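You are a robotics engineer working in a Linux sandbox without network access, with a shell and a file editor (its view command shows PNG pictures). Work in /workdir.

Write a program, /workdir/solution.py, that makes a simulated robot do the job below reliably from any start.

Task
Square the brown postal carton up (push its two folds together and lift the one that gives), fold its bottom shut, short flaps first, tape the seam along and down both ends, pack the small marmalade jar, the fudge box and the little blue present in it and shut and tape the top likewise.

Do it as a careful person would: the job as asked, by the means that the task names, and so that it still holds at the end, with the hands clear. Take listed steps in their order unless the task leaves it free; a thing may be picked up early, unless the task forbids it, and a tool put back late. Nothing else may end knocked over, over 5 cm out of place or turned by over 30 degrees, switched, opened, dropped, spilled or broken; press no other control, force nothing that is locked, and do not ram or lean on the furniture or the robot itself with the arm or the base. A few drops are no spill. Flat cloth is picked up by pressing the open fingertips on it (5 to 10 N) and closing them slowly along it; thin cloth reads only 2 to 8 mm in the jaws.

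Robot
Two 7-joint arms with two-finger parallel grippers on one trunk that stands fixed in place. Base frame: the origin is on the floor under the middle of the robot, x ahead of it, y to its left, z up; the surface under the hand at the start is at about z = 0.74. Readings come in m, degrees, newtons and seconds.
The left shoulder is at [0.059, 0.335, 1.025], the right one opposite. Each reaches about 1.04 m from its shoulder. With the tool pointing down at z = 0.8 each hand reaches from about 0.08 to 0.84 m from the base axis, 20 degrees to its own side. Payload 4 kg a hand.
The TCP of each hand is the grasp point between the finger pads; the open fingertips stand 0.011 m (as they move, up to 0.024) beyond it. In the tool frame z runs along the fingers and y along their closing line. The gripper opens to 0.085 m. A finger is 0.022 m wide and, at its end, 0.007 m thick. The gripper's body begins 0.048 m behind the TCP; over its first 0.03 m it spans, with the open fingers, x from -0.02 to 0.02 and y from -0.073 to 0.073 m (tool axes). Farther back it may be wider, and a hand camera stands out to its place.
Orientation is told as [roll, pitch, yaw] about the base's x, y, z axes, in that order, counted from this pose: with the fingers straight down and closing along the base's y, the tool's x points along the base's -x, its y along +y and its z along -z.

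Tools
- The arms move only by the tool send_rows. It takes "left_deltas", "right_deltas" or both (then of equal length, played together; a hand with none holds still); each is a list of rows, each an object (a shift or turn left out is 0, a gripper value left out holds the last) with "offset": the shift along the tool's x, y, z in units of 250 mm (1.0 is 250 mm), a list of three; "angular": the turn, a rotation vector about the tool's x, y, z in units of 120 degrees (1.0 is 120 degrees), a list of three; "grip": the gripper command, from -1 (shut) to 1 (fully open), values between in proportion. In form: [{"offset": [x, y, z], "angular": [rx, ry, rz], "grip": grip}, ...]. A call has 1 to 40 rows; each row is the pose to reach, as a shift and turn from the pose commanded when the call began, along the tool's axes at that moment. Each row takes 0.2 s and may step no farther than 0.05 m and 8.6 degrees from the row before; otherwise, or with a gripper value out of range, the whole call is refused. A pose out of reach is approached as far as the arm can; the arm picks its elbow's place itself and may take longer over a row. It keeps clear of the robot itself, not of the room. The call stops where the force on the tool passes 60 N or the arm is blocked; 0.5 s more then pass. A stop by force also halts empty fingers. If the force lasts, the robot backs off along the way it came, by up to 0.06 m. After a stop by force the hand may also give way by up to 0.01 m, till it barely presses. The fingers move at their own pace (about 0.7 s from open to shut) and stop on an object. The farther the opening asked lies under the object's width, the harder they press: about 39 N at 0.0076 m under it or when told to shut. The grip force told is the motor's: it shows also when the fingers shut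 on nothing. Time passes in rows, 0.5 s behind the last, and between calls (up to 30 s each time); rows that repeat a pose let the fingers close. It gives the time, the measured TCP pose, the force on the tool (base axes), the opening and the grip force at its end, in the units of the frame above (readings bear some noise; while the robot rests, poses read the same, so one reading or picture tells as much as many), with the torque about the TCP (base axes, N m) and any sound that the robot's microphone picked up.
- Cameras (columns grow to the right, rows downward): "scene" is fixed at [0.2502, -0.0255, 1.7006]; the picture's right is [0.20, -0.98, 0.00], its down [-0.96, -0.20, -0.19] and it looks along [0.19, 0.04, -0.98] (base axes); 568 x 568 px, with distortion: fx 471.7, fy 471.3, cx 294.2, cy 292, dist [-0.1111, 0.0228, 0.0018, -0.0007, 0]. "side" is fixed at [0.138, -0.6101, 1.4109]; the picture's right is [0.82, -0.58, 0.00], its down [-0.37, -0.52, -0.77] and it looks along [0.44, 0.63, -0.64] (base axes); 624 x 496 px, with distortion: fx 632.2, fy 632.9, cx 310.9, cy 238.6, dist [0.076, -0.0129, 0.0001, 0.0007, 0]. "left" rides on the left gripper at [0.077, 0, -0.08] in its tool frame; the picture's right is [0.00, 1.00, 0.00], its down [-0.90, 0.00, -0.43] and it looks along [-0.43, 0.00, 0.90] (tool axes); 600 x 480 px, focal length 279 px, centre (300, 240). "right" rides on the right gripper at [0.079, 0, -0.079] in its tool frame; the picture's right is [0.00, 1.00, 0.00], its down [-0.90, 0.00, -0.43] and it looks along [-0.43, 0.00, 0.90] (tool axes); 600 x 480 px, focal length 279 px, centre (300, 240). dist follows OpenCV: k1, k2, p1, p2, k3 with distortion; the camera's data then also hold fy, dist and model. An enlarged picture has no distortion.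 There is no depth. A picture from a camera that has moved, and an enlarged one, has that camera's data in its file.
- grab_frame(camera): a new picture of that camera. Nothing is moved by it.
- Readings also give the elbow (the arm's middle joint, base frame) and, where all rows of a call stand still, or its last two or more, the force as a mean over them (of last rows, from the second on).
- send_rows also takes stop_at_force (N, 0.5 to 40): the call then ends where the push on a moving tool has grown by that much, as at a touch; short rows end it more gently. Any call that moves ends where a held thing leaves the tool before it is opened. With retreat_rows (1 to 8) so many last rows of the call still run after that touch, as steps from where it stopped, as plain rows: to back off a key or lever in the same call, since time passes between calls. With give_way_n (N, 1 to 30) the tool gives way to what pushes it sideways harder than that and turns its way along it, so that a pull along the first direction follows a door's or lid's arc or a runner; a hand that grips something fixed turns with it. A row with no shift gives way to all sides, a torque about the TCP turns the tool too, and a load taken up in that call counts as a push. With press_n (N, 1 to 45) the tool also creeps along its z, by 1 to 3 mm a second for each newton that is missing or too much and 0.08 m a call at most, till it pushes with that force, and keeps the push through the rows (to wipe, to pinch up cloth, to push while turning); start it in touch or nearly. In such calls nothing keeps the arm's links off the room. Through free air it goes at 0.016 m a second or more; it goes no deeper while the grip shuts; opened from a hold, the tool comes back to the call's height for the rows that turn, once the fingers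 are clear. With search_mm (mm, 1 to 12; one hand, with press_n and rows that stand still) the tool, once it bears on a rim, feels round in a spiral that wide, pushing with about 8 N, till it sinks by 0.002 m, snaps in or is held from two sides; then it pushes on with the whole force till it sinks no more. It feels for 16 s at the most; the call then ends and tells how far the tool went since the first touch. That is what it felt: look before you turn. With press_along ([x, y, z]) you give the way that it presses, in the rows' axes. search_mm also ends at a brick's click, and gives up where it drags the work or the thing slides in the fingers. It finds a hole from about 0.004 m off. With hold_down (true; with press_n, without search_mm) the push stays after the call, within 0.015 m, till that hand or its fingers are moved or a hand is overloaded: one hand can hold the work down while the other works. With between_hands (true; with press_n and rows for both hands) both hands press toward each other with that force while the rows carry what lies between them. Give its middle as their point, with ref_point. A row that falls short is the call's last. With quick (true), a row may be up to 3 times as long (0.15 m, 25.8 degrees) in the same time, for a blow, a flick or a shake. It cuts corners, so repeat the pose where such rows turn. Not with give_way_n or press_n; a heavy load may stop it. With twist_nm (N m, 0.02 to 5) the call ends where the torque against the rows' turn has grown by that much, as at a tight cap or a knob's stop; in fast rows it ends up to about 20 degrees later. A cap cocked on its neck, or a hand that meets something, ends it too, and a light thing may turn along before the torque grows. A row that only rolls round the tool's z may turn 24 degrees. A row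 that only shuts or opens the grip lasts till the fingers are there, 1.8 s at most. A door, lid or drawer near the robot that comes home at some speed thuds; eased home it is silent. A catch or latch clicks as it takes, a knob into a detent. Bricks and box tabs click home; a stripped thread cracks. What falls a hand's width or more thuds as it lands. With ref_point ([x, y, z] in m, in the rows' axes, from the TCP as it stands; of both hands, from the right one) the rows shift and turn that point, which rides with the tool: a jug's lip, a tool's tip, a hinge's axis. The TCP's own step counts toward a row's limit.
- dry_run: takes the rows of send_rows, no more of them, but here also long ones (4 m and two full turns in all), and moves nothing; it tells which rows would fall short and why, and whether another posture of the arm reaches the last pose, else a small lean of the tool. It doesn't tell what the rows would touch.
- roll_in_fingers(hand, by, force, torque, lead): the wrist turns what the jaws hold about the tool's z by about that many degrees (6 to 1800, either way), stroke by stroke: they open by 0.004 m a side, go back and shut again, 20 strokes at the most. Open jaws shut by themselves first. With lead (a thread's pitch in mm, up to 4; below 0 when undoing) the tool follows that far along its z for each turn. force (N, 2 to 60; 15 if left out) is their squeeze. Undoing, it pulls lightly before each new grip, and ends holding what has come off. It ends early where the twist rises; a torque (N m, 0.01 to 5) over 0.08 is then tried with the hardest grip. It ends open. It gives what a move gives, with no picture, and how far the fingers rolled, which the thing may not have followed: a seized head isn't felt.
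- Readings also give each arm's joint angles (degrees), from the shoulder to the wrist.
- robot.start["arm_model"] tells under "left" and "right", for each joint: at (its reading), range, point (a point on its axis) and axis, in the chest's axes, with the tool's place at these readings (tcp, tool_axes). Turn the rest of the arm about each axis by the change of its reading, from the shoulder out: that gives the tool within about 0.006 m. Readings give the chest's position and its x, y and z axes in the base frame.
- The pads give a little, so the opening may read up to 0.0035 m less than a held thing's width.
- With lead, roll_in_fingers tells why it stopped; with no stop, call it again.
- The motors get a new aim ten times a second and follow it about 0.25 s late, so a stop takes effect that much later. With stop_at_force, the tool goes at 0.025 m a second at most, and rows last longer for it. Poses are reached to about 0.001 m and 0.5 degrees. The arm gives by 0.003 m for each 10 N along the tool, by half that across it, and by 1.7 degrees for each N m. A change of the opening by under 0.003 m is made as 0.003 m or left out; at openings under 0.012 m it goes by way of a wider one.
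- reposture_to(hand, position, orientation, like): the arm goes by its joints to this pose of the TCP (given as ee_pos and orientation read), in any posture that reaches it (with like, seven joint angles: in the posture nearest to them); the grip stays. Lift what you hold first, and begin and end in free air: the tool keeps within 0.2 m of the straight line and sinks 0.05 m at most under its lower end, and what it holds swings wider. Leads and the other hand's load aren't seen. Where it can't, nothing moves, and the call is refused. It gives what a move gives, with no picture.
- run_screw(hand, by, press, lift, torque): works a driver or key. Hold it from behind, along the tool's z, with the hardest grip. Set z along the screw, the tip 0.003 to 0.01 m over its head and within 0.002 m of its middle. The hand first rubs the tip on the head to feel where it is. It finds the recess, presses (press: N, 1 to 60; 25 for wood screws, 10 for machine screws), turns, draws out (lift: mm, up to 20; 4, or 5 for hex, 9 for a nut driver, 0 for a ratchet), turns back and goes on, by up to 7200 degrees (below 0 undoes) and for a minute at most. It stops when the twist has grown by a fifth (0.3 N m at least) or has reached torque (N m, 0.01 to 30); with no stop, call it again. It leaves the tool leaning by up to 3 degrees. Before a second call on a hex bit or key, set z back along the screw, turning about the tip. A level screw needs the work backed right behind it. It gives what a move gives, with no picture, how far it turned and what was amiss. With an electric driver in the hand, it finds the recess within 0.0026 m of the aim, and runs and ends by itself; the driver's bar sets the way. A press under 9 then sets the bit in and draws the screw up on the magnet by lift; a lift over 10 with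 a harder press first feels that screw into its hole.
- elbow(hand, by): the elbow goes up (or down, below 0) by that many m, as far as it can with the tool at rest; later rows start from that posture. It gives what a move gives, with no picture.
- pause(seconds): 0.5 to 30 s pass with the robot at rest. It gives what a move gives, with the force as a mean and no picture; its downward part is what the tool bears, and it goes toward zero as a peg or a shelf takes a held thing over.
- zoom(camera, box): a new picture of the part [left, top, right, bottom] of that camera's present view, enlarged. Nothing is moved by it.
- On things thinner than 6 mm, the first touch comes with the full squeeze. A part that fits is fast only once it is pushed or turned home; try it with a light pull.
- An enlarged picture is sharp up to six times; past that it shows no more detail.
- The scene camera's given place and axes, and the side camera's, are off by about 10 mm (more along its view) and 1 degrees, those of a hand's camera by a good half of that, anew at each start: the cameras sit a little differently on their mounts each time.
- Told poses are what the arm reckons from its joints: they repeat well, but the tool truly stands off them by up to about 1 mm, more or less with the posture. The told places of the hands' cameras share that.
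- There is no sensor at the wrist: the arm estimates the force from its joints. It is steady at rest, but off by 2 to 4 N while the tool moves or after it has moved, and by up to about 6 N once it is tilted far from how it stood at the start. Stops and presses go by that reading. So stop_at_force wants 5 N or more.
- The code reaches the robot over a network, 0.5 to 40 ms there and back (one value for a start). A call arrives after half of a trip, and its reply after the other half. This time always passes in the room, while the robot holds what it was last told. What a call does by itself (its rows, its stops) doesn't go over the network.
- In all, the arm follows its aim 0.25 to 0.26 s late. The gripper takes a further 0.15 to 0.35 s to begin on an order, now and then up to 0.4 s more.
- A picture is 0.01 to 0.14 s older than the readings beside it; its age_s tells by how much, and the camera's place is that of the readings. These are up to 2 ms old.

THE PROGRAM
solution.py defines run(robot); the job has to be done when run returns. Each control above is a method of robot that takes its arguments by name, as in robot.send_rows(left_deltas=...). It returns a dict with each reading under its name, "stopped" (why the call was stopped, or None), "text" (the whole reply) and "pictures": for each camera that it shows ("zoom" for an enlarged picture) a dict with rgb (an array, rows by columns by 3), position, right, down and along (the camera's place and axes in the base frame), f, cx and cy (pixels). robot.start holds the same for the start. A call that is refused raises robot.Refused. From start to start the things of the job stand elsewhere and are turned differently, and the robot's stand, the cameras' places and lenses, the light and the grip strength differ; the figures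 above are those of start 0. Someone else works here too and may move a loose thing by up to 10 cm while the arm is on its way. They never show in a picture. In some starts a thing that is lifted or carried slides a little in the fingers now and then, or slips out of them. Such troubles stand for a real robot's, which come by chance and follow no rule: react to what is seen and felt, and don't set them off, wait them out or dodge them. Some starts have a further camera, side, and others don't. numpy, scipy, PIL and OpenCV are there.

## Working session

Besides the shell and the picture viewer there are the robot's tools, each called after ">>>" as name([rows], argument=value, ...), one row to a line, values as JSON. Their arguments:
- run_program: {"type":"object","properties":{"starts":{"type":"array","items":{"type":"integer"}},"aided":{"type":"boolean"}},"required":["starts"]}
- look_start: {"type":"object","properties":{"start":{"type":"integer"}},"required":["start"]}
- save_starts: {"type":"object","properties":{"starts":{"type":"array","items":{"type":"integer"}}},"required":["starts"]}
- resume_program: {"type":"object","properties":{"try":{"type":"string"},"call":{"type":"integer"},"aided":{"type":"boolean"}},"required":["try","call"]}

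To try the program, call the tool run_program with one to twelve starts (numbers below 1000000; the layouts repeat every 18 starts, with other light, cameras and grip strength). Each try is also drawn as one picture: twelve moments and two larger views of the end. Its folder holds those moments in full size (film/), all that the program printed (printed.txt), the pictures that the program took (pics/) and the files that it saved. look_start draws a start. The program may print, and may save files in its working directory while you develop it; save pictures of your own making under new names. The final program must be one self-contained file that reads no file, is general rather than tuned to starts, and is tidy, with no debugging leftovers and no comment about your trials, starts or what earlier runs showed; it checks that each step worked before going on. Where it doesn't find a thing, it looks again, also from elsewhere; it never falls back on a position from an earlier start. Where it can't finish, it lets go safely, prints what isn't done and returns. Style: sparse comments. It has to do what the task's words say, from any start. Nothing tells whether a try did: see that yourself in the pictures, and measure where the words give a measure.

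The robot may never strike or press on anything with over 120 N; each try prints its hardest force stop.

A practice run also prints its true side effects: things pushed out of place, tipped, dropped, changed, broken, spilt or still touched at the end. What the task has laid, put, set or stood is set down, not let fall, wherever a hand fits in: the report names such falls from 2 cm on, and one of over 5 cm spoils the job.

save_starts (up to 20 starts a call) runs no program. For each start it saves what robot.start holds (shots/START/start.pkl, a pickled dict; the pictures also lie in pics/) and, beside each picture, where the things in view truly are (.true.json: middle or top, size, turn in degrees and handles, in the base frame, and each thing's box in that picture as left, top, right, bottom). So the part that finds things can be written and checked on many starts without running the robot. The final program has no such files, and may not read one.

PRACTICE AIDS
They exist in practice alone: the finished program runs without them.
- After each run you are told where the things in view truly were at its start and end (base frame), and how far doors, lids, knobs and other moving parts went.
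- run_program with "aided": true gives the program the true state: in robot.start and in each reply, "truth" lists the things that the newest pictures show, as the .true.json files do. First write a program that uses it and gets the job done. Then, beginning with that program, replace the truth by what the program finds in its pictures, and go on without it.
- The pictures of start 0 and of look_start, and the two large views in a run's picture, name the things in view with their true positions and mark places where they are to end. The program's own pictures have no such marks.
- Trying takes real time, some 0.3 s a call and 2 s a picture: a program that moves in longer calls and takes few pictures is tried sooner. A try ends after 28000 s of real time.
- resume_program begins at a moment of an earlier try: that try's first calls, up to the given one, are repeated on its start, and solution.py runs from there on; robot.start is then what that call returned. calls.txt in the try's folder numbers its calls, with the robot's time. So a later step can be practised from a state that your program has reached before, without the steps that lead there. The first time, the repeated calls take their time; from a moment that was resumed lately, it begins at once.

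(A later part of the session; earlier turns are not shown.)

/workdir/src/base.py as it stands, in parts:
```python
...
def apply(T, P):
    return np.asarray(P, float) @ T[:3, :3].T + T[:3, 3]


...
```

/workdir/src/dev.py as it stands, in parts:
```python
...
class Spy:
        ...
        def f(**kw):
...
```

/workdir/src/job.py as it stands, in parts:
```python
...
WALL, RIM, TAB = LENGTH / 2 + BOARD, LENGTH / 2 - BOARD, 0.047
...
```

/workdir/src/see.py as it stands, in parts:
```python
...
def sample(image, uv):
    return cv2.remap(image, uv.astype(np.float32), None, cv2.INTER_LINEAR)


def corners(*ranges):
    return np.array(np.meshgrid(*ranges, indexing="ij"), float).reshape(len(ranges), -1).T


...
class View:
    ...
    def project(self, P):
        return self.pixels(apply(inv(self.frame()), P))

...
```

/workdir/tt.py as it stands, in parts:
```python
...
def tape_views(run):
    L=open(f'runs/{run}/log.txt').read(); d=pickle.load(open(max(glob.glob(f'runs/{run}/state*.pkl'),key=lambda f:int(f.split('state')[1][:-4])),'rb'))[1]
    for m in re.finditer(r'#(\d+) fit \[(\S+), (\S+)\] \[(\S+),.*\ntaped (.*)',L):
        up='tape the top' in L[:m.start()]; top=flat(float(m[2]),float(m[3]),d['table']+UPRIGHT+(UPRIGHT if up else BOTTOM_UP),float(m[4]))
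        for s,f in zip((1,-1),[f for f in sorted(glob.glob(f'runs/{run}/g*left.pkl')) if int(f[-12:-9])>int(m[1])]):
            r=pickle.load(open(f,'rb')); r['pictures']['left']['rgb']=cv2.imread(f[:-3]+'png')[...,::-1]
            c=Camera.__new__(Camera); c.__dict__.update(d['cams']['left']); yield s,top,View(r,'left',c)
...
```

```bash
cd /workdir && cat src/see.py; cat src/dev.py; cat tt.py; cat ed.py; cat lg.sh sm.sh
```

```text
def ramp(a, low, high):
    return np.clip((a - low) / (high - low), 0, 1).astype(np.float32)


def sample(image, uv):
    return cv2.remap(image, uv.astype(np.float32), None, cv2.INTER_LINEAR)


def corners(*ranges):
    return np.array(np.meshgrid(*ranges, indexing="ij"), float).reshape(len(ranges), -1).T


def grid(half, step):
    g = np.arange(-round(half / step), round(half / step) + 1) * step
    return np.dstack(np.meshgrid(g, g, [0.0], indexing="ij"))


def circle(r, n):
    return r * np.array([(cos(a), sin(a), 0) for a in np.arange(n) * 360 / n])


class Camera:
    """A hand's camera: its colour cast, taken from the table, and how it sits off its told place."""

    def __init__(self, picture):
        px = cv2.GaussianBlur(picture["rgb"].astype(np.float32), (0, 0), 1)[:300].reshape(-1, 3)
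        px = px[px.min(1) >= np.percentile(px.min(1), 60)]
        px = px[px.max(1) <= max(245, np.percentile(px.max(1), 10))]
        self.white = np.median(px / px.mean(1, keepdims=True), 0)
        self.offset, self.tips, self.shift = np.eye(4), np.zeros(3), np.zeros(3)

    def fit_fingers(self, views):
        """Finds the shift that puts the edges of the open fingertips where they are seen."""
        def edges(out):
            x, y, z = 0.011 + out, OPEN / 2 - out, end + out
            P = np.r_[corners([x - 0.0015], OPEN / 2 + np.linspace(0.002, 0.005, 6), [z - 0.002]),
                      corners(np.linspace(-0.007, 0.005, 6), [y], [z]), corners([-x], [y], end - np.linspace(0.004, 0.02, 6))]
            return apply(inv(v.told) @ v.hand, np.r_[P, P * (1, -1, 1)])

        v, end, best = views[0], tip_length(OPEN), np.zeros(3)
        image = np.max([v.maps["not black"] for v in views], 0)
        for step, band in ((0.001, 0.0012), (0.0002, 0.0004)):
            shifts = best + step * vec(1, 1, 2) * corners(*[range(-15, 16)] * 3)
            outer, inner = (sample(image, v.pixels(edges(out) - shifts[:, None])) for out in (band, -band))
            best = shifts[(outer - inner).mean(1).argmax()]
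        self.tips, self.shift = apply(inv(v.told) @ v.hand, end * Z), best
        self.adjust(np.zeros(6))

    def adjust(self, p):
        self.offset = pose(self.tips) @ nudge(p) @ pose(self.shift - self.tips)


class View:
    def __init__(self, reply, hand, camera, shade=False):
        p = reply["pictures"][hand]
        self.camera, self.hand = camera, reading(reply, hand)
        self.told = pose(p["position"], np.c_[p["right"], p["down"], p["along"]])
        self.f, self.middle = p["f"], vec(p["cx"], p["cy"])
        raw = cv2.GaussianBlur(p["rgb"].astype(np.float32), (0, 0), 0.7)
        self.rgb = raw / camera.white
        r, g, b = cv2.split(self.rgb)
        light = r + g + b + 30
        self.light = light / np.percentile(light, 90)
        red, yellow = (r - g) / light, (g - b) / light
        thin, wide = (light / cv2.morphologyEx(light, cv2.MORPH_CLOSE, np.ones((k, k), np.uint8)) for k in (5, 17))
        gold = ramp(yellow - np.maximum(red, 0), 0.03, 0.07)
        pale = ramp(np.hypot(red, yellow), 0.06, 0.04) * ramp(self.light, 0.35, 0.45)
        glare = ramp(raw[..., 1], 235, 250)
        self.maps = {"brown": ramp(np.minimum(red, yellow), 0.022, 0.045) * ramp(np.maximum(red, yellow), 0.13, 0.11),
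                     "red": ramp(red - np.maximum(2 * yellow, 0), 0.035, 0.07), "blue": ramp(-yellow, 0.045, 0.08),
                     "orange": ramp(np.minimum(2 * red, yellow), 0.09, 0.12),
                     "warm": ramp(np.minimum(red, yellow), 0.012, 0.025),
                     "gold": gold, "lid": np.maximum(gold, glare), "pale": np.maximum(pale, glare),
                     "not black": ramp(self.light + 6 * np.maximum(red, 0), 0.35, 0.75),
                     "line": ramp(thin, 0.96, 0.86), "groove": ramp(wide, 0.72, 0.58)}
        if shade:
            self.maps["pale"] = ramp(b / np.percentile(g, 90), 0.07, 0.12) * ramp(abs(b / (r + 1) - 0.72), 0.26, 0.2)
            self.maps["blue"] = ramp(-yellow, 0.02, 0.045)
        self.clear = np.ones(light.shape, np.float32)
        w = reply[hand + "_opening"] / 2
        for s in (1, -1):
            for part in (corners((-0.011, 0.011), (s * w, s * (w + 0.009)), (tip_length(2 * w), -0.03)),
                         np.r_[corners((-0.016, 0.016), (s * w, s * (w + 0.02)), [-0.025]),
                               corners((-0.02, 0.02), (0, s * 0.073), [-0.062])]):
                hull = cv2.convexHull(self.project(apply(self.hand, part)).astype(np.int32))
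                cv2.fillConvexPoly(self.clear, hull, 0)
        self.clear = cv2.erode(self.clear, np.ones((31, 31), np.uint8))

    def frame(self):
        return self.told @ self.camera.offset

    def pixels(self, Q):
        return self.f * Q[..., :2] / np.maximum(Q[..., 2:], 0.01) + self.middle

    def project(self, P):
        return self.pixels(apply(inv(self.frame()), P))

    def outline(self, parts, colour, reach):
        """Points on the convex parts' joint outline (as weights of corners), its normals, and the edge found there."""
        uv = self.project(parts).astype(np.float32)
        filled = np.zeros(self.clear.shape, np.float32)
        weights, normals, eye = [], [], np.eye(uv.size // 2).reshape(*uv.shape[:2], -1)
        for k, points in enumerate(uv):
            hull = cv2.convexHull(points, returnPoints=False).ravel()
            cv2.fillConvexPoly(filled, (16 * points[hull]).astype(np.int32), 1, shift=4)
            for i, j in zip(hull, np.roll(hull, -1)):
                d = points[j] - points[i]
                for t in np.linspace(0, 1, int(min(np.hypot(*d) / 6, 60)) + 1)[1:-1]:
                    weights.append((1 - t) * eye[k, i] + t * eye[k, j])
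                    normals.append(unit((d[1], -d[0])))
        weights, normals = np.array(weights), np.array(normals)
        at = weights @ uv.reshape(-1, 2)
        steps = np.arange(-reach - 4, reach + 5)
        lines = at[:, None] + steps[:, None] * normals[:, None]
        keep = (sample(filled, lines)[:, reach + 6] < 0.5) & (sample(self.clear, lines).min(1) > 0.5)
        rise = cv2.filter2D(sample(self.maps[colour], lines), -1, vec(1, 1, 1, 0, -1, -1, -1)[None] / 3)
        best = np.argmax((rise - 0.2 * abs(steps) / reach)[:, 4:-4], 1) - reach
        slope = np.linalg.norm(np.gradient(sample(self.rgb, lines), axis=1), axis=2) ** 4 + 1e-6
        slope *= abs(steps - best[:, None]) <= 3
        found = at + (slope @ steps / slope.sum(1))[:, None] * normals
        seen = keep & (rise[:, 4:-4].max(1) > 0.4)
        return weights[seen], normals[seen], found[seen], keep.sum()


def carton_boards(shear, upper, lower):
    """The corners of the twelve boards about the middle; upper and lower are the (long, short) flaps' angles."""
    a, b = LENGTH / 2 * X, WIDTH / 2 * vec(sin(shear), cos(shear), 0)
    ring, boards = [-a - b, a - b, a + b, b - a], []
    for k in range(4):
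        p, q = ring[k], ring[(k + 1) % 4]
        along, half, height = unit(q - p), np.linalg.norm(q - p) / 2, HEIGHT / 2 - k % 2 * BOARD
        wall = pose((p + q) / 2, axes(Z, along)) @ pose(-BOARD / 2 * Y)
        boards.append(apply(wall, corners((-half, half), (-BOARD / 2, BOARD / 2), (-height, height))))
        for s, angles in ((1, upper), (-1, lower)):
            flap = corners((BOARD - half, half - BOARD), (-BOARD / 2, BOARD / 2), (0, s * FLAP))
            boards.append(apply(wall @ pose(s * height * Z, turn(X, -s * angles[k % 2])), flap))
    return np.array(boards)


def carton_at(F, lying, shear, long, short, lower):
    """The carton's boards resting on the level frame, with the upper (or near) flaps at the long and short angles."""
    roll = -90 if shear > 80 else shear
    boards = carton_boards(shear, (long, short), (lower, lower))
    if lying:
        boards = boards @ (turn(Y, -90) @ turn(Z, roll)).T
    return apply(F, boards - Z * boards[..., 2].min())


def fit_outline(views, colour, model, guess, spread, reaches=(20, 10, 5, 3)):
    """Fits the model's numbers to the views. Also returns the share of its outline that lies on the colour's edge."""
    x = np.zeros(len(guess))
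    for reach in reaches:
        edges = [v.outline(model(guess + x * spread), colour, reach) for v in views]

        def misses(x):
            P = model(guess + x * spread).reshape(-1, 3)
            return np.concatenate([np.sum((v.project(w @ P) - found) * n, 1) for v, (w, n, found, _) in zip(views, edges)])

        def costs(x):
            e = misses(x) / (reach / 4)
            return np.r_[np.sign(e) * np.sqrt(np.log1p(e * e)), x]

        x = least_squares(costs, x, max_nfev=8).x
    return guess + x * spread, np.sum(abs(misses(x)) < 2) / max(sum(e[3] for e in edges), 40)


def search_carton(views, F, shape):
    """The frame around F at which most of the carton is seen brown."""
    boards = carton_at(np.eye(4), **shape).reshape(-1, 3)
    inner = boards.mean(0) + 0.88 * (boards - boards.mean(0))
    shifts = np.arange(-0.14, 0.141, 0.01)
    frames = [F @ flat(x, y, 0, yaw) for x, y, yaw in corners(shifts, shifts, range(-42, 43, 6))]
    P = np.array([apply(T, inner) for T in frames])
    brown = sum(sample(0.6 + v.clear * (v.maps["brown"] - 0.6), v.project(P)).mean(1) for v in views)
    return frames[brown.argmax()]


def find_leaflet(views, table):
    """The frame at the foot of the leaflet that leans behind the work, x into its face, known by its eight drawings."""
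    columns = np.arange(-1.5, 2) * 0.102
    drawn = corners([0], np.r_[columns - 0.028, columns + 0.028], (0.052, 0.096, 0.2))
    blank = np.r_[corners([0], np.linspace(-0.2, 0.2, 9), (0.02, 0.135)), corners([0], (-0.26, -0.21, 0.21, 0.26), (0.05, 0.09))]

    def share(frames, points):
        P = points @ frames[:, :3, :3].transpose(0, 2, 1) + frames[:, None, :3, 3]
        sums = sum(sample(np.dstack([v.clear * v.maps["warm"], v.clear]), v.project(P)).sum(1) for v in views)
        return sums[:, 0] / (sums[:, 1] + 10)

    best = vec(0.68, -0.17, 0)
    for step in (vec(0.015, 0.02, 3), vec(0.003, 0.004, 1)):
        places = best + step * corners(*[range(-11, 12)] * 3)
        frames = np.array([flat(x, y, table, yaw) for x, y, yaw in places]) @ pose(R=turn(Y, 27))
        score = share(frames, drawn) - 2 * share(frames, blank)
        best = places[score.argmax()]
    log("leaflet", best, score.max())
    return frames[score.argmax()] if score.max() > 0.4 else None


def from_above(views, colour, middle, half, step):
    """A colour's map on the level plane through the middle, by preference from the steepest view."""
    P = grid(half, step) + middle
    total = weight = 0
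    for v in views:
        uv, d = v.project(P), v.frame()[:3, 3] - P
        w = sample(v.clear, uv) * (d[..., 2] / np.linalg.norm(d, axis=2)) ** 8
        total, weight = total + w * sample(v.maps[colour], uv), weight + w
    return (total / (weight + 1e-9)).astype(np.float32)


def oblong(P, x, y):
    return np.maximum(abs(P[..., 0]) - x, abs(P[..., 1]) - y)


def disc(P, r):
    return np.hypot(P[..., 0], P[..., 1]) - r


# How things look from above: their radius, the turn that repeats them, and (colour, height, shape) patches.
LOOKS = {
    "carton": (0.25, 180, [("brown", 0.008, lambda P: oblong(P, 0.131, 0.178))]),
    "gun": (0.16, 360, [("red", 0.054, lambda P: disc(P - (0.059, 0.025, 0), 0.036)),
                        ("line", 0.054, lambda P: abs(disc(P - (0.059, 0.025, 0), 0.037)) - 0.001),
                        ("red", 0.045, lambda P: oblong(P - (-0.063, 0, 0), 0.064, 0.011))]),
    "jar": (0.04, 1, [("lid", 0.06, lambda P: disc(P, 0.026)),
                      ("gold", 0.06, lambda P: abs(disc(P, 0.014)) - 0.012)]),
    "fudge box": (0.065, 180, [("pale", 0.036, lambda P: oblong(P, 0.045, 0.024)),
                               ("line", 0.036, lambda P: abs(oblong(P, 0.041, 0.02)) - 0.001)]),
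    "present": (0.065, 180, [("blue", 0.039, lambda P: oblong(abs(P) - (0.0245, 0.015, 0), 0.018, 0.011))]),
}
FOUND = 0.33


def match(views, name, middle, span, step, yaws):
    """The level frame within span of the middle at which the thing's looks fit best, and how well."""
    radius, _, patches = LOOKS[name]
    scores, spot = 0, grid(radius, step)
    for colour, height, shape in patches:
        image = from_above(views, colour, middle + height * Z, radius + span, step)
        layers = []
        for yaw in yaws:
            d = shape(spot @ turn(Z, yaw))
            inside = ramp(d, step / 2, -step / 2)
            beside = ramp(d, 0.004 + 2 * step, 0.004) - inside
            layers.append(cv2.matchTemplate(image, inside / inside.sum() - beside / beside.sum(), cv2.TM_CCORR))
        scores = scores + np.array(layers) / len(patches)
    peak = np.unravel_index(scores.argmax(), scores.shape)
    good = np.argwhere(scores > scores.max() - 0.015)
    k, i, j = good[abs(good - peak).max(1) <= 6].mean(0)
    x, y = middle[:2] + (vec(i, j) - (scores.shape[1] - 1) / 2) * step
    return flat(x, y, middle[2], np.interp(k, range(len(yaws)), yaws)), scores.max()


def find(views, name, middle, span):
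    radius, period, _ = LOOKS[name]
    step = 0.005 if name == "carton" else 0.002
    T, _ = match(views, name, middle, span, step, np.arange(-period / 2, period / 2, 4))
    return match(views, name, T[:3, 3], 4 * step, step / 2, yaw_of(T) + np.arange(-5, 6))


# The gun's frame has its origin in the roller, x from the handle to the roller and z up as the gun lies.
ROLLER, HUB, GUN_MIDDLE = 0.0115, vec(-0.107, 0.059, 0.025), vec(-0.165, 0.034, 0)
GUN_HULL = np.r_[HUB + circle(0.053, 24), HUB + circle(0.053, 24) - 0.052 * Z, corners([-0.295], (0.023, 0.045), (-0.016, 0.016)),
                 corners([ROLLER], (-0.01, 0.02), (-0.029, 0.027)), corners([-0.17], [0.02], [-0.029])]


def search_gun(views, middle, span):
    """The frame of a gun that has fallen, by an ever finer random search for its handle, roll and hub."""
    along = np.linspace(-0.29, -0.18, 4)
    handle, beside = corners(along, (0.026, 0.042), (-0.013, 0.013)), corners(along[:2], (0, 0.068), (-0.035, 0.035))
    roll, hub = np.r_[HUB + circle(0.05, 10) - 0.003 * Z, HUB + circle(0.05, 10) - 0.047 * Z], HUB + circle(0.03, 8)

    def likeness(v, M, p):
        def share(points, image):
            return sample(v.clear * image, v.project((points - GUN_MIDDLE) @ M + p[:, None])).mean(1)

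        red, sight = v.maps["red"], v.frame()[:3, 3] - p
        facing = ramp(np.sum(sight * M[:, 2], 1) / np.linalg.norm(sight, axis=1), 0.1, 0.3)
        return (share(handle, red - 0.1) - 0.5 * share(beside, red) + facing * share(hub, red - 0.5)
                + share(roll, np.maximum(v.maps["orange"], red) - 0.1))

    rng, n = np.random.default_rng(0), 30000
    R, p = Rot.from_quat(rng.normal(size=(n, 4))), middle + rng.uniform(-span, span, (n, 3))
    for spread in np.geomspace(1, 0.04, 14):
        M = R.as_matrix().transpose(0, 2, 1)
        p[:, 2] = middle[2] - ((GUN_HULL - GUN_MIDDLE) @ M)[..., 2].min(1)
        score = np.mean([likeness(v, M, p) for v in views], 0)
        best = np.argsort(-score)[:300].repeat(20)
        G = pose(p[best[0]], M[best[0]].T) @ pose(-GUN_MIDDLE)
        noise = spread * rng.normal(size=(len(best), 6))
        R, p = R[best] * Rot.from_rotvec(noise[:, :3] * (1.2, 0.3, 0.3)), p[best] + 0.025 * noise[:, 3:]
    return G, score.max() / 2

import pickle
_LOG=open('log.txt','w')
def log(*a):
    _LOG.write(' '.join(str(np.round(x,4).tolist()) if isinstance(x,(np.ndarray,float)) else str(x) for x in a)+'\n'); _LOG.flush()
def save(name,r):
    p=next(iter(r['pictures'].values()))
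    cv2.imwrite(name+'.png',p['rgb'][...,::-1])
    pickle.dump(dict(p,truth=r.get('truth')),open(name+'.pkl','wb'))
def tr(r):
    return {t['name'].replace('brown postal carton','c').strip():t for t in r.get('truth',[])}
def extra(r):
    s=''
    for k in r:
        if not any(w in k for w in ('ee_pos','orientation','force','torque','opening','joint','elbow','chest','truth','pictures','text','clock','stopped','arm_model')): s+=' !%s:%s'%(k,r[k])
    if r['stopped']: s+=' STOP '+r['stopped'][11:75]
    return s
class Spy:
    def __init__(s,robot): s.r=robot; s.start=robot.start; s.Refused=robot.Refused; s.n=0; s.last=robot.start; s.truths=[]
    def __getattr__(s,k):
        def f(**kw):
            r=getattr(s.r,k)(**kw); s.n+=1
            if k not in('grab_frame','zoom','dry_run') and extra(r): log('   #%d'%s.n,extra(r)); open('texts.txt','a').write(r['text'][:600]+'\n\n')
            if 'left_opening' in r: s.last=r
            if k=='grab_frame':
                s.truths.append(tr(r))
                c=kw['camera']; p=r['pictures'][c]; cv2.imwrite('g%03d_%s.png'%(s.n,c),p['rgb'][...,::-1])
                pickle.dump(dict({**s.last,**r},pictures={c:{a:b for a,b in p.items() if a!='rgb'}}),open('g%03d_%s.pkl'%(s.n,c),'wb'))
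            return r
        return f
def state(b,tag=''):
    r=b.last; T=tr(r)
    s='#%d %s'%(getattr(b.robot,'n',0),tag)
    if 'c' in T: s+=' C%s y%s t%s'%(T['c']['centre'],T['c'].get('yaw'),T['c'].get('tilt'))
    s+=' '+' '.join('%s=%d'%(''.join(w[0] for w in n.split()[1:]),round(t['now'])) for n,t in sorted(T.items()) if 'now' in t and abs(t['now'])>2.5 and abs(t['now']-90)>1.5 and n not in('c left wall','c right wall'))
    s+=' FL%s FR%s'%(np.round(r['left_wrist_force']).astype(int).tolist(),np.round(r['right_wrist_force']).astype(int).tolist())
    if 'red tape gun' in T and b.opening('right')<0.03 and b.opening('right')>0.015: s+=' g%s'%(apply(inv(b.measured('right')),T['red tape gun']['centre'])*1000).round().astype(int).tolist()
    log(s)
def joints(b): log('   q',*[np.round(b.last[h+'_joint angles']).astype(int).tolist() for h in HANDS])
def snap(b,name,cams=('side',)):
    for c in cams:
        r=b.robot.grab_frame(camera=c); save(name+'_'+c,r)
        if 'truth' in r: b.last['truth']=r['truth']
def gun(b,tag=''):
    r=b.last; T=tr(r); g=T.get('red tape gun',{})
    s='#%d %s gun %s y%s t%s FR%s TR%s op%.4f q%s'%(getattr(b.robot,'n',0),tag,g.get('centre'),g.get('yaw'),g.get('tilt'),r['right_wrist_force'],r['right_torque'],r['right_opening'],np.round(r['right_joint angles']).astype(int).tolist())
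    if g: s+=' inhand %s'%apply(inv(b.measured('right')),g['centre']).round(3).tolist()
    s+=' '.join(str(T[n]) for n in T if 'tape' in n and 'gun' not in n)
    log(s)
def zoom(b,name,P,w=220,cam='side'):
    if not hasattr(b,'cam'): b.cam=b.robot.grab_frame(camera=cam)['pictures'][cam]
    p=b.cam
    d=np.asarray(P)-p['position']; u,v=p['f']*(d@p['right'])/(d@p['along'])+p['cx'],p['f']*(d@p['down'])/(d@p['along'])+p['cy']
    r=b.robot.zoom(camera=cam,box=[int(u-w/2),int(v-w/2),int(u+w/2),int(v+w/2)]); save(name,r)

QUIET=[False]
def dbg(j,tag,*a):
    if QUIET[0]: return
    b=j.bot; state(b,str(tag)+' '+' '.join(str(np.round(x,4).tolist()) for x in a))
    m=[(h,np.round(b.last[h+'_joint angles']).astype(int).tolist()) for h in HANDS if b.arms[h].margin(np.array(b.last[h+'_joint angles']))<12]
    if m: log('   near limit',m)

def seen_truth(j):
    T={}
    for t in j.bot.robot.truths[-2:]: T.update(t)
    return T
def fitted(j,p,share):
    T=seen_truth(j); s=''
    if 'c' in T and 'c back wall' in T:
        m=(np.array(T['c']['centre'])+T['c back wall']['centre'])/2
        s='err %s yaw %s shear %.0f'%(((p[:2]-m[:2])*1000).round(1),T['c']['yaw'],T['c back wall']['now']-90)
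        s+=' '+' '.join('%s=%d'%(''.join(w[0] for w in n.split()[1:]),round(t['now'])) for n,t in sorted(T.items()) if 'flap' in n and abs(t['now'])>2.5 and abs(t['now']-90)>1.5)
    log('  #%d fit'%j.bot.robot.n,p[:2].round(3),p[2:].round(1),'%.2f'%share,s)
def spotted(j,name,F,score,ease):
    t=[v for k,v in seen_truth(j).items() if name in k and 'tray' not in k]; s=''
    if t:
        D=inv(flat(*t[0]['centre'],t[0]['yaw'])@pose((-.023,-.017,0) if name=='gun' else (0,0,0)))@F
        s='err %s %.0f'%((D[:2,3]*1000).round(1),wrap(yaw_of(D),LOOKS[name][1]))
    log('  #%d spot'%j.bot.robot.n,name,F[:2,3].round(3),'%.0f score %.2f ease %.0f'%(yaw_of(F),score,ease),s)
def mark(j,name):
    log('==',name,'#%d'%j.bot.robot.n,j.bot.last['clock'])
    d={k:v for k,v in j.__dict__.items() if k not in('bot','cameras')}; d['cams']={h:c.__dict__ for h,c in j.cameras.items()}
    pickle.dump((name,d),open('state%d.pkl'%j.bot.robot.n,'wb'))
def resumed(j,steps):
    if not STATE: return steps[:UPTO]
    import base64
    name,d=pickle.loads(base64.b64decode(STATE))
    for h,c in d.pop('cams').items(): j.cameras[h].__dict__.update(c)
    j.__dict__.update(d)
    return steps[[n for n,_ in steps].index(name):][:UPTO]
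def fell(j,G,score):
    t=[v for T in j.bot.robot.truths[-3:] for k,v in T.items() if 'gun' in k]; s=''
    if t: t=t[0]; s='true yaw %d tilt %d handle err %s'%(t['yaw'],t['tilt'],((apply(G,(-.2355,.034,0))-t['handles'][0])*1000).round())
    log('  #%d fallen'%j.bot.robot.n,apply(G,GUN_MIDDLE).round(3),'yaw %.0f tilt %.0f gy_z %.1f score %.2f'%(yaw_of(G),np.degrees(np.arccos(G[2,2])),G[2,1],score),s)
import sys,glob,pickle,re
exec(open('src/base.py').read()+open('src/see.py').read()+open('src/job.py').read())
def tape_views(run):
    L=open(f'runs/{run}/log.txt').read(); d=pickle.load(open(max(glob.glob(f'runs/{run}/state*.pkl'),key=lambda f:int(f.split('state')[1][:-4])),'rb'))[1]
    for m in re.finditer(r'#(\d+) fit \[(\S+), (\S+)\] \[(\S+),.*\ntaped (.*)',L):
        up='tape the top' in L[:m.start()]; top=flat(float(m[2]),float(m[3]),d['table']+UPRIGHT+(UPRIGHT if up else BOTTOM_UP),float(m[4]))
        for s,f in zip((1,-1),[f for f in sorted(glob.glob(f'runs/{run}/g*left.pkl')) if int(f[-12:-9])>int(m[1])]):
            r=pickle.load(open(f,'rb')); r['pictures']['left']['rgb']=cv2.imread(f[:-3]+'png')[...,::-1]
            c=Camera.__new__(Camera); c.__dict__.update(d['cams']['left']); yield s,top,View(r,'left',c)
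if __name__=='__main__':
    rows=[]
    for run in sys.argv[1:]:
        ims=[]
        for s,top,v in tape_views(run):
            P=corners([s*WALL],np.arange(-.08,.08,.001)[:160],np.arange(.02,-.09,-.001)).reshape(160,-1,3).transpose(1,0,2); uv=v.project(apply(top,P))
            im=sample(v.rgb,uv); im=(im*200/np.percentile(im[30:100,20:140],98)).clip(0,255).astype(np.uint8).copy()
            for z in (0,50): im[20+z,::4]=(0,255,0)
            ims+=[im,np.dstack([(sample(v.maps['brown'],uv)*255).astype(np.uint8)]*3)]
        rows.append(np.hstack(ims[:8]))
    cv2.imwrite('v/a.jpg',np.vstack(rows)[...,::-1])
class Ed:
    def __init__(s,f): s.f=f; s.s=open(f).read()
    def rep(s,a,b):
        assert s.s.count(a)==1,(a,s.s.count(a)); s.s=s.s.replace(a,b)
    def between(s,a,b,new):
        i=s.s.index(a); j=s.s.index(b,i) if b else len(s.s); s.s=s.s[:i]+new+s.s[j:]
    def save(s): open(s.f,'w').write(s.s)
# lg.sh 052_start3/ [width]
cat runs/$1*log.txt | grep -v "near limit" | sed 's/ C\[.*t90//; s/, /,/g' | awk '/!heard/{sub(/.*!heard:/,""); h=$0; next} {print $0, h; h=""}' | cut -c1-${2:-150}
# sm.sh run : short summary of the logs
for d in runs/$1*; do echo "### $d $(tail -1 $d/calls.txt) snaps $(grep -c snap $d/log.txt): $(head -c 150 $d/printed.txt)"; bash lg.sh $(basename $d)/ 200 | grep -E "SLIP|STOP|fallen|inside|taped|jam|reach|thud|crack|placed|\] 0\.[0-6][0-9] |spot.*score 0\.[0-3]" | grep -v "force on the tool changed" | sed 's/FL\[.*FR\[[-0-9,]*\]//; s/ *[lrfb][tb]f=[-0-9]*//g; s/,approached as far as the arm can//; s/(1 is at the shoulder)//; s/\([0-9]\.[0-9][0-9][0-9]\)[0-9]*/\1/g; s/  */ /g' | cut -c1-110 | tr '\n' '|'; echo; done
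```

```bash
cd /workdir && cp src/job.py src/job_v5.py && cp src/see.py src/see_v5.py && cat > tt2.py <<'E'
from tt import *
np.set_printoptions(linewidth=200,precision=2,suppress=True)
for run in sorted(glob.glob('runs/06[2-6]*')+glob.glob('runs/059*')+glob.glob('runs/050*')):
    run=run[5:]
    try:
        out=[]
        for s,top,v in tape_views(run):
            r,g,b=cv2.split(v.rgb); sat=(r-b)/(r+g+b+30)
            def at(P): return sample(sat,v.project(apply(top,[P])))[0]
            zs=np.linspace(-.05,-.012,8); xs=s*np.linspace(0,.095,8)
            w=at(corners([s*WALL],(-.01,.01),zs)).reshape(2,-1).mean(0)/at(corners([s*WALL],(-.045,.045),zs)).reshape(2,-1).mean(0)
            t=at(corners(xs,(-.01,.01),[0])).reshape(-1,2).mean(1)/at(corners(xs,(-.045,.045),[0])).reshape(-1,2).mean(1)
            lo=at(corners([s*WALL],(-.01,.01),[-.08,-.09])).mean()/at(corners([s*WALL],(-.045,.045),[-.08,-.09])).mean()
            out.append('%.2f/%.2f %.2f (%.2f)'%(w[0],w[1:].max(),t.max(),lo))
        if out: print(run,' | '.join(out))
    except Exception as e: print(run,'ERR',repr(e)[:60])
E
python3 tt2.py
```

```text
050_start11 1.96/1.99 2.18 (1.00) | 2.12/2.21 2.42 (1.05) | 1.95/1.98 2.18 (0.99) | 2.10/2.16 2.42 (0.98) | 1.90/1.95 2.16 (0.98) | 2.08/2.19 2.48 (1.01)
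059_start10 2.14/2.38 2.52 (1.00) | 2.19/2.28 2.50 (1.02) | 2.01/2.28 2.53 (1.79) | 1.66/2.00 2.59 (1.68)
059_start13 1.67/1.71 2.69 (0.99) | 2.05/2.25 2.48 (1.02)
059_start3 1.65/1.88 2.51 (0.96) | 2.03/2.22 2.54 (0.98) | 1.61/1.74 2.54 (1.51) | 1.68/2.04 2.54 (1.81)
059_start4 2.41/2.54 2.35 (0.96) | 2.54/2.54 2.55 (1.01)
059_start9 1.93/1.94 2.60 (0.98) | 2.57/2.57 2.57 (0.98) | 1.80/1.92 2.64 (1.63) | 1.81/2.39 2.60 (1.78)
062_start0 1.79/1.94 2.66 (1.00) | 2.19/2.28 2.47 (0.99) | 1.65/1.76 2.60 (1.51) | 1.72/2.14 2.49 (1.83)
062_start13 1.60/1.71 2.71 (0.99) | 2.07/2.16 2.51 (1.00) | 1.52/1.59 2.70 (1.38) | 1.64/1.90 2.61 (1.72)
063_start14 1.68/1.77 2.53 (1.00) | 1.84/2.11 2.44 (0.93) | 1.57/1.69 2.59 (1.53) | 1.53/1.78 2.54 (1.61)
063_start15 1.97/2.00 2.15 (1.05) | 1.94/2.25 2.44 (1.00) | 2.15/2.33 2.14 (1.70) | 1.71/1.99 2.27 (1.99)
063_start17 1.58/1.62 2.29 (0.99) | 2.20/2.25 2.14 (0.99) | 1.56/1.62 2.29 (1.45) | 2.10/2.28 2.16 (1.95)
066_start16 2.22/2.28 2.51 (0.98) | 2.37/2.47 2.49 (1.03) | 1.91/2.23 2.65 (1.76) | 2.09/2.40 2.61 (1.93)
066_start19 1.65/1.66 2.52 (0.98) | 2.33/2.31 2.41 (1.00) | 1.44/1.55 2.56 (1.35) | 1.66/2.27 2.54 (1.58)
066_start20 2.08/2.39 2.57 (0.98) | 2.57/2.64 2.68 (0.98) | 1.64/1.82 2.43 (1.40) | 2.07/2.41 2.63 (2.06)
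066_start21 1.83/1.78 2.65 (1.01) | 2.24/2.22 2.51 (0.99) | 1.55/1.69 2.68 (1.45) | 1.66/2.06 2.54 (1.71)
066_start22 1.68/1.87 2.59 (0.98) | 2.41/2.53 2.58 (0.96) | 1.54/1.67 2.66 (1.46) | 1.85/2.39 2.55 (1.77)
066_start23 1.72/1.73 2.60 (1.01) | 2.51/2.51 2.48 (1.00) | 1.65/1.70 2.64 (1.58) | 2.33/2.61 2.54 (2.13)
```

```bash
cd /workdir && cat > tt2.py <<'E'
from tt import *
np.set_printoptions(linewidth=200,precision=2,suppress=True)
for run in sorted(glob.glob('runs/06[2-6]*')+glob.glob('runs/059*')+glob.glob('runs/05[0-5]*')):
    run=run[5:]
    try:
        out=[]
        for s,top,v in tape_views(run):
            r,g,b=cv2.split(v.rgb); sat=(r-b)/(r+g+b+30)
            def at(P,y): return sample(sat,v.project(apply(top,[P+y*Y,P-y*Y])))
            o=[]
            for P in (corners([s*WALL],[0],np.linspace(-.045,-.012,8)),corners(s*np.linspace(0,.095,12),[0],[0])):
                q=at(P,.01)/np.median(at(P,.045)); o.append('%.2f(%.2f)'%(q.min(),(q>1.2).mean()))
            out.append(' '.join(o))
        if out: print(run,' | '.join(out).replace('(1.00)',''))
    except Exception as e: print(run,'ERR',repr(e)[:60])
E
python3 tt2.py
```

```text
050_start11 0.99(0.25) 1.93 | 2.10 2.13 | 0.99(0.25) 1.88 | 2.03 2.10 | 1.00(0.25) 1.88 | 2.10 2.10
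051_start11 1.93 1.96 | 2.00 2.11 | 1.75 1.97 | 1.76 2.21
052_start12 1.84 2.40 | 2.02 2.11 | 1.72 2.42 | 1.70 2.19
052_start3 1.66 2.31 | 2.02 2.23
053_start3 ERR ValueError('max() iterable argument is empty')
054_start2 1.97 2.30 | 2.29 2.22 | 1.61 2.32 | 2.11 2.22
054_start3 1.63 2.31 | 1.95 2.20
054_start7 1.65 2.46 | 2.07 2.14 | 1.54 2.42 | 1.66 2.13
055_start1 1.80 2.34 | 1.83 2.11 | 1.63 2.41 | 1.75 2.19
055_start5 1.83 2.48 | 2.36 2.18 | 1.76 2.51 | 2.25 2.24
055_start6 1.75 2.42 | 2.20 2.19 | 1.66 2.41 | 2.21 2.17
055_start8 2.15 2.23 | 2.17 2.22 | 1.72 2.31 | 1.86 2.19
059_start10 2.18 2.17 | 2.07 2.14 | 2.04 2.33 | 1.70 2.20
059_start13 1.65 2.54 | 2.06 2.22
059_start3 1.68 2.28 | 1.95 2.08 | 1.57 2.31 | 1.66 2.16
059_start4 2.42 1.92 | 2.28 2.35
059_start9 1.84 2.40 | 2.07 2.22 | 1.76 2.46 | 1.81 2.21
062_start0 1.78 2.38 | 2.07 2.09 | 1.64 2.47 | 1.77 2.12
062_start13 1.63 2.55 | 2.01 2.22 | 1.52 2.58 | 1.64 2.25
063_start14 1.66 2.38 | 1.92 2.09 | 1.55 2.44 | 1.46 2.21
063_start15 1.94 1.91 | 1.95 2.15 | 2.09 2.05 | 1.78 2.04
063_start17 1.59 2.12 | 2.04 1.84 | 1.53 2.14 | 2.06 1.81
066_start16 2.13 2.09 | 2.29 2.15 | 2.00 2.37 | 2.06 2.27
066_start19 1.57 2.31 | 2.01 2.18 | 1.44 2.36 | 1.70 2.27
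066_start20 2.18 2.18 | 2.46 2.32 | 1.63 2.19 | 2.13 2.39
066_start21 1.72 2.44 | 1.98 2.20 | 1.55 2.43 | 1.62 2.05
066_start22 1.66 2.41 | 2.22 2.17 | 1.51 2.40 | 1.83 2.16
066_start23 1.63 2.41 | 2.34 2.09 | 1.59 2.47 | 2.26 2.16
```

```bash
cd /workdir && bash lg.sh 066_start19/ 170 | sed -n '/== tape the top/,$p' | cut -c1-170; ls runs/066_start19/*.pkl | grep state
```

```text
== tape the top #227 546.3 
#231 hold   FL[1,-1,8] FR[0,1,3] 
  #233 spot gun [0.473,-0.551] -11 score 0.81 ease 60 err [0.3 0.9] 1 
  #236 spot gun [0.474,-0.551] -11 score 0.43 ease 0 err [1.3 1.1] 1 
#237 grasp 0.0221 32.7  FL[1,-1,8] FR[2,-3,1] g[35,-17,4] 
hub [-0.1063,0.0608,0.0263,-0.0843,0.1125,0.0001] 1.0 
#243 [0.135,0.02,-16.0] [0.0005,-0.0002,-0.0002]  FL[1,0,8] FR[-1,-1,1] g[36,-18,4] 
#244 [0.13,-0.048,-16.0] [-0.0001,0.0001,-0.0004]  FL[1,-1,8] FR[0,0,3] g[36,-17,4] 
slid [-0.0015,0.0007,0.0012,-0.4429,0.8881,-0.5627] 1.0 
#246 [0.109,-0.047,-16.0] [0.0084,-0.0008,-0.0011]  FL[0,0,8] FR[7,2,1] g[36,-18,4] rip
#247 [0.109,-0.012,-16.0] [0.0073,-0.002,-0.0016]  FL[0,0,8] FR[4,-1,-1] g[36,-18,4] rip,rip
#248 [0.1015,0.0145,-10.0] [-0.0,-0.0005,0.0004]  FL[1,0,8] FR[1,0,0] g[36,-17,5] 
#249 [0.0935,0.0105,-6.0] [-0.0011,-0.0,0.0029]  FL[0,0,8] FR[0,2,8] g[36,-17,4] rip
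#250 [0.0935,0.0085,-6.0] [-0.0019,0.0002,0.0046]  FL[1,0,8] FR[1,0,10] g[36,-18,4] 
#251 [0.02,0.0096,5.0] [-0.0011,0.0011,0.0029]  FL[1,0,8] FR[2,-2,10] g[35,-18,4] rip,rip
#256 [-0.075,0.0081,18.0] [0.0023,0.0018,0.0041]  FL[-3,3,18] FR[2,-1,11] g[35,-17,3] rip,rip,rip
slid [0.0005,0.0004,-0.0,0.0297,0.8007,-0.5319] 1.0 
#258 [-0.0965,0.0045,40.0] [0.0028,0.0008,0.0043]  FL[-3,3,19] FR[1,0,9] g[35,-19,3] rip
#259 [-0.13,-0.014,55.0] [-0.0003,-0.0,-0.0002]  FL[-3,3,19] FR[-1,-1,2] g[34,-18,3] 
#260 [-0.109,-0.014,56.0] [-0.0082,0.003,-0.0022]  FL[0,0,16] FR[-10,-4,4] g[35,-17,2] rip
#261 [-0.109,-0.045,56.0] [-0.0076,0.0039,-0.001]  FL[-1,0,15] FR[-7,-2,2] g[35,-17,2] rip,rip
#262 [-0.116,-0.045,38.0] [-0.0028,0.0002,-0.0007]  FL[-1,1,15] FR[-4,-3,1] g[35,-17,2] snap
#263 [-0.05,0.06,5.0] [0.0005,0.0015,-0.0007]  FL[-1,0,16] FR[-1,0,0] g[35,-17,2] 
slid [-0.0002,0.001,-0.0014,0.0986,0.9429,-0.9536] 1.0 
  #272 spot gun [0.473,-0.55] -10 score 0.80 ease 60 err [0.7 0.9] 1 
  #277 fit [0.437,-0.177] [13.2,0.1,79.0] 0.99 err [-0.6  0.1] yaw 13.0 shear -0  
taped [0.7530999779701233,1.0,1.0,1.0] 
  #286 fit [0.438,-0.177] [13.2,0.1,79.3] 0.99 err [-0.5  0.2] yaw 13.0 shear -0  
#290 hold   FL[-2,1,9] FR[1,1,2] 
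  #292 spot gun [0.473,-0.55] -10 score 0.80 ease 60 err [0.2 0.8] 1 
  #295 spot gun [0.475,-0.55] -10 score 0.46 ease 0 err [2.1 1.2] 1 
#296 grasp 0.0221 32.5  FL[-2,1,9] FR[2,-1,2] g[36,-18,5] 
hub [-0.1063,0.0608,0.0258,0.1106,0.1795,0.0001] 1.0 
#302 [0.135,0.02,-16.0] [0.0006,0.0019,-0.0004]  FL[-2,1,8] FR[1,-1,0] g[112,-17,-48] 
#303 [0.13,-0.048,-16.0] [-0.0028,-0.001,0.0068]  FL[-2,1,7] FR[0,2,10] g[108,-15,-54] 
slid [0.0134,-0.004,-0.0001,-1.1497,-8.7086,-3.6208] 0.2069 
#305 [0.109,-0.047,-16.0] [-0.0008,-0.0029,0.0013]  FL[-2,1,7] FR[1,1,4] g[105,-17,-59] 
#306 [0.107,-0.047,-16.0] [0.0004,-0.0027,0.0012]  FL[-2,1,7] FR[3,2,3] g[105,-17,-59] 
#307 [0.105,-0.047,-16.0] [0.0002,-0.0023,0.0002]  FL[-2,1,7] FR[1,1,3] g[104,-18,-60] 
#308 [0.103,-0.047,-16.0] [0.0017,-0.0023,0.0004]  FL[-2,1,7] FR[2,2,4] g[104,-17,-60] 
#309 [0.103,-0.012,-16.0] [0.0011,-0.0018,-0.0006]  FL[-2,1,8] FR[1,-1,-1] g[104,-18,-60] 
#310 [0.1015,0.0145,-10.0] [0.0043,-0.0021,-0.0015]  FL[-2,1,8] FR[5,-1,0] g[107,-19,-56] 
#311 [0.0935,0.0105,-6.0] [0.0072,-0.0043,-0.0006]  FL[-2,1,8] FR[5,-1,3] g[107,-20,-56] 
#312 [0.0935,0.0085,-6.0] [0.0067,-0.0044,0.0]  FL[-2,1,8] FR[5,0,3] g[106,-21,-56] 
#313 [0.0935,0.0065,-6.0] [0.0069,-0.0048,0.0]  FL[-2,1,8] FR[5,-1,4] g[106,-20,-55] 
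#314 [0.0935,0.0045,-6.0] [0.0065,-0.0049,-0.0003]  FL[-2,1,8] FR[5,-1,4] g[107,-21,-55] 
#315 [0.0935,0.0025,-6.0] [0.0064,-0.0053,-0.0001]  FL[-2,1,8] FR[6,-1,3] g[107,-21,-56] 
#316 [0.0935,0.0005,-6.0] [0.0067,-0.005,-0.0]  FL[-2,1,8] FR[6,-1,2] g[106,-20,-55] 
#317 [0.02,-0.003,5.0] [0.009,-0.004,-0.0003]  FL[-4,-2,8] FR[9,0,1] g[107,-46,-49] 
#322 [-0.075,-0.0045,18.0] [-0.0007,-0.0003,-0.0]  FL[1,0,1] FR[2,-1,1] g[133,-18,-5] 
slid [-0.0093,0.0004,-0.004,0.8546,10.0281,1.7778] 0.1034 
#324 [-0.0965,0.0045,40.0] [0.0009,-0.0011,-0.0004]  FL[1,0,1] FR[2,0,1] g[134,-17,-5] 
#325 [-0.13,-0.014,55.0] [0.0051,-0.0002,0.0067]  FL[1,0,0] FR[3,0,9] g[133,-23,-7] 
#326 [-0.109,-0.014,56.0] [0.0003,-0.0003,0.0001]  FL[1,0,0] FR[1,-1,3] g[133,-19,-8] 
#327 [-0.107,-0.014,56.0] [-0.0003,-0.0007,-0.0004]  FL[1,0,0] FR[0,0,4] g[134,-19,-8] 
#328 [-0.105,-0.014,56.0] [-0.0005,-0.0003,-0.0011]  FL[1,0,0] FR[0,-2,1] g[133,-18,-7] 
#329 [-0.103,-0.014,56.0] [-0.0007,-0.0003,-0.0016]  FL[1,0,0] FR[1,-1,1] g[134,-17,-8] 
#330 [-0.103,-0.045,56.0] [0.0051,-0.0004,0.0082]  FL[1,-1,0] FR[4,-2,14] g[132,-28,-12] 
#331 [-0.11,-0.045,38.0] [0.0042,-0.0,0.0036]  FL[1,0,0] FR[0,-1,7] g[131,-29,-12] 
#332 [-0.108,-0.043,32.0] [0.0053,0.0019,0.0066]  FL[1,0,0] FR[-2,1,13] g[131,-30,-13] 
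#333 [-0.107,-0.037,30.0] [0.0063,0.0019,0.0061]  FL[1,0,0] FR[-2,0,13] g[130,-26,-14] 
#334 [-0.105,-0.031,26.0] [0.0058,0.0022,0.0053]  FL[1,0,0] FR[-1,-2,13] g[130,-26,-15] 
#335 [-0.103,-0.023,22.0] [0.0061,0.0013,0.0045]  FL[0,0,1] FR[0,-1,14] g[130,-21,-16] 
slid [-0.0013,-0.0011,-0.0079,-0.2551,3.8354,-0.307] 0.0938 
  #344 spot gun [0.566,-0.564] -9 score 0.68 ease 60 err [-0.3  2.2] 1 
  #346 spot gun [0.566,-0.564] -9 score 0.81 ease 70 err [0.4 1.3] 1 
  #348 spot gun [0.566,-0.564] -9 score 0.82 ease 70 err [0.4 1.3] 1 
  #351 spot gun [0.567,-0.565] -9 score 0.43 ease 0 err [1.1 0.8] 1 
#352 grasp 0.0221 32.9  FL[0,-2,-1] FR[1,-2,2] g[35,-17,4] 
hub [-0.1065,0.0606,0.0271,0.0189,-0.0734,0.0] 1.0 
slid [-0.0009,0.0008,0.0001,-0.5793,1.0799,-1.0656] 1.0 
  #360 spot gun [0.473,-0.548] -9 score 0.80 ease 60 err [0.4 1.3] 1 
runs/066_start19/state115.pkl
runs/066_start19/state13.pkl
runs/066_start19/state135.pkl
runs/066_start19/state154.pkl
runs/066_start19/state173.pkl
runs/066_start19/state192.pkl
runs/066_start19/state2.pkl
runs/066_start19/state227.pkl
runs/066_start19/state28.pkl
runs/066_start19/state38.pkl
runs/066_start19/state55.pkl
```

```bash
cd /workdir && for d in runs/05[0-9]* runs/06*; do [ -f $d/log.txt ] || continue; echo "$(basename $d) $(grep -E '!heard|^hub' $d/log.txt | sed 's/.*!heard://; s/^hub.*/|/; s/ STOP.*//' | tr -d '\n' | sed 's/rip/r/g; s/snap/S/g; s/thud/T/g; s/[, ]//g' | cut -c1-120)"; done; grep -m3 -i "heard" runs/066_start19/texts.txt | cut -c1-300
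```

```text
050_start11 |rSrrrrrrrrrrS|rSrrrrrrrrrrS|rrrrrrrrrrS
051_start11 |rrrrrrrrrrrrrS|rSrSrrrrrrrrrrrrrSrS
052_start12 |rrrrrrrrrrrrrrS|rrrrrrrrrrrrrS
052_start3 |rrrrrrrrrrrrrrS|rrrrrrrrrrrrrrrS
053_start3 
054_start2 |rrrrrrrrrrrrrrS|rrrrrrrrrrrrrS
054_start3 |rrrrrrrrrrrrrS|rrrrrrrrrrrrrrrST
054_start7 |rrrrrrrrrrrrrS|rrrrrrrrrrrrrrS
055_start0 
055_start1 |rrrrrrrrrrrrrS|rrrrrrrrrrrrrS
055_start4 |T|
055_start5 |rrrrrrrrrrrrrrS|rrrrrrrrrrrrrS
055_start6 |rrrrrrrrrrrrrS|rrrrrrrrrrrrrS
055_start8 |rrrrrrrrrrrrrS|rrrrrrrrrrrrS
056_start5 |
057_start5 
058_start5 ||
059_start0 
059_start10 |rrrrrrrrrrrrrrS|rrrrrrrrrrrrS
059_start13 |rrrrrrrrrrrrrS
059_start3 |rrrrrrrrrrrrrS|rSrSrrrrrrrrrrrrrrSrS
059_start4 |rrrrrrrrrrrrST||rSrSrrrrrrrrrrrS
059_start9 |rrrrrrrrrrrrrS|rrrrrrrrrrrrS
060_start4 S
061_start0 
062_start0 |rrrrrrrrrrrrrS|rrrrrrrrrrrrrrrS
062_start13 |rrrrrrrrrrrrrrS|rrrrrrrrrrrrrrS
063_start14 |rrrrrrrrrrrrrrS|rrrrrrrrrrrrrrS
063_start15 |rrrrrrrrrrrrrS|rrrrrrrrrrrrS
063_start16 
063_start17 |rrrrrrrrrrrrrS|rrrrrrrrrrrrS
064_start16 
065_start16 
066_start16 |rrrrrrrrrrrrrrS|rrrrrrrrrrrrrrS
066_start19 |rrrrrrrrrrrrrS|rrrrrrrrrrrrrS||
066_start20 |rrrrrrrrrrrrrS|rrrrrrrrrrrrrrrS
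066_start21 |rrrrrrrrrrrrrrS|rrrrrrrrrrrrrrrrS
066_start22 |rrrrrrrrrrrrrS|rrrrrrrrrrrrrSrS
066_start23 |rrrrrrrrrrrrrS|rrrrrrrrrrrrS
```

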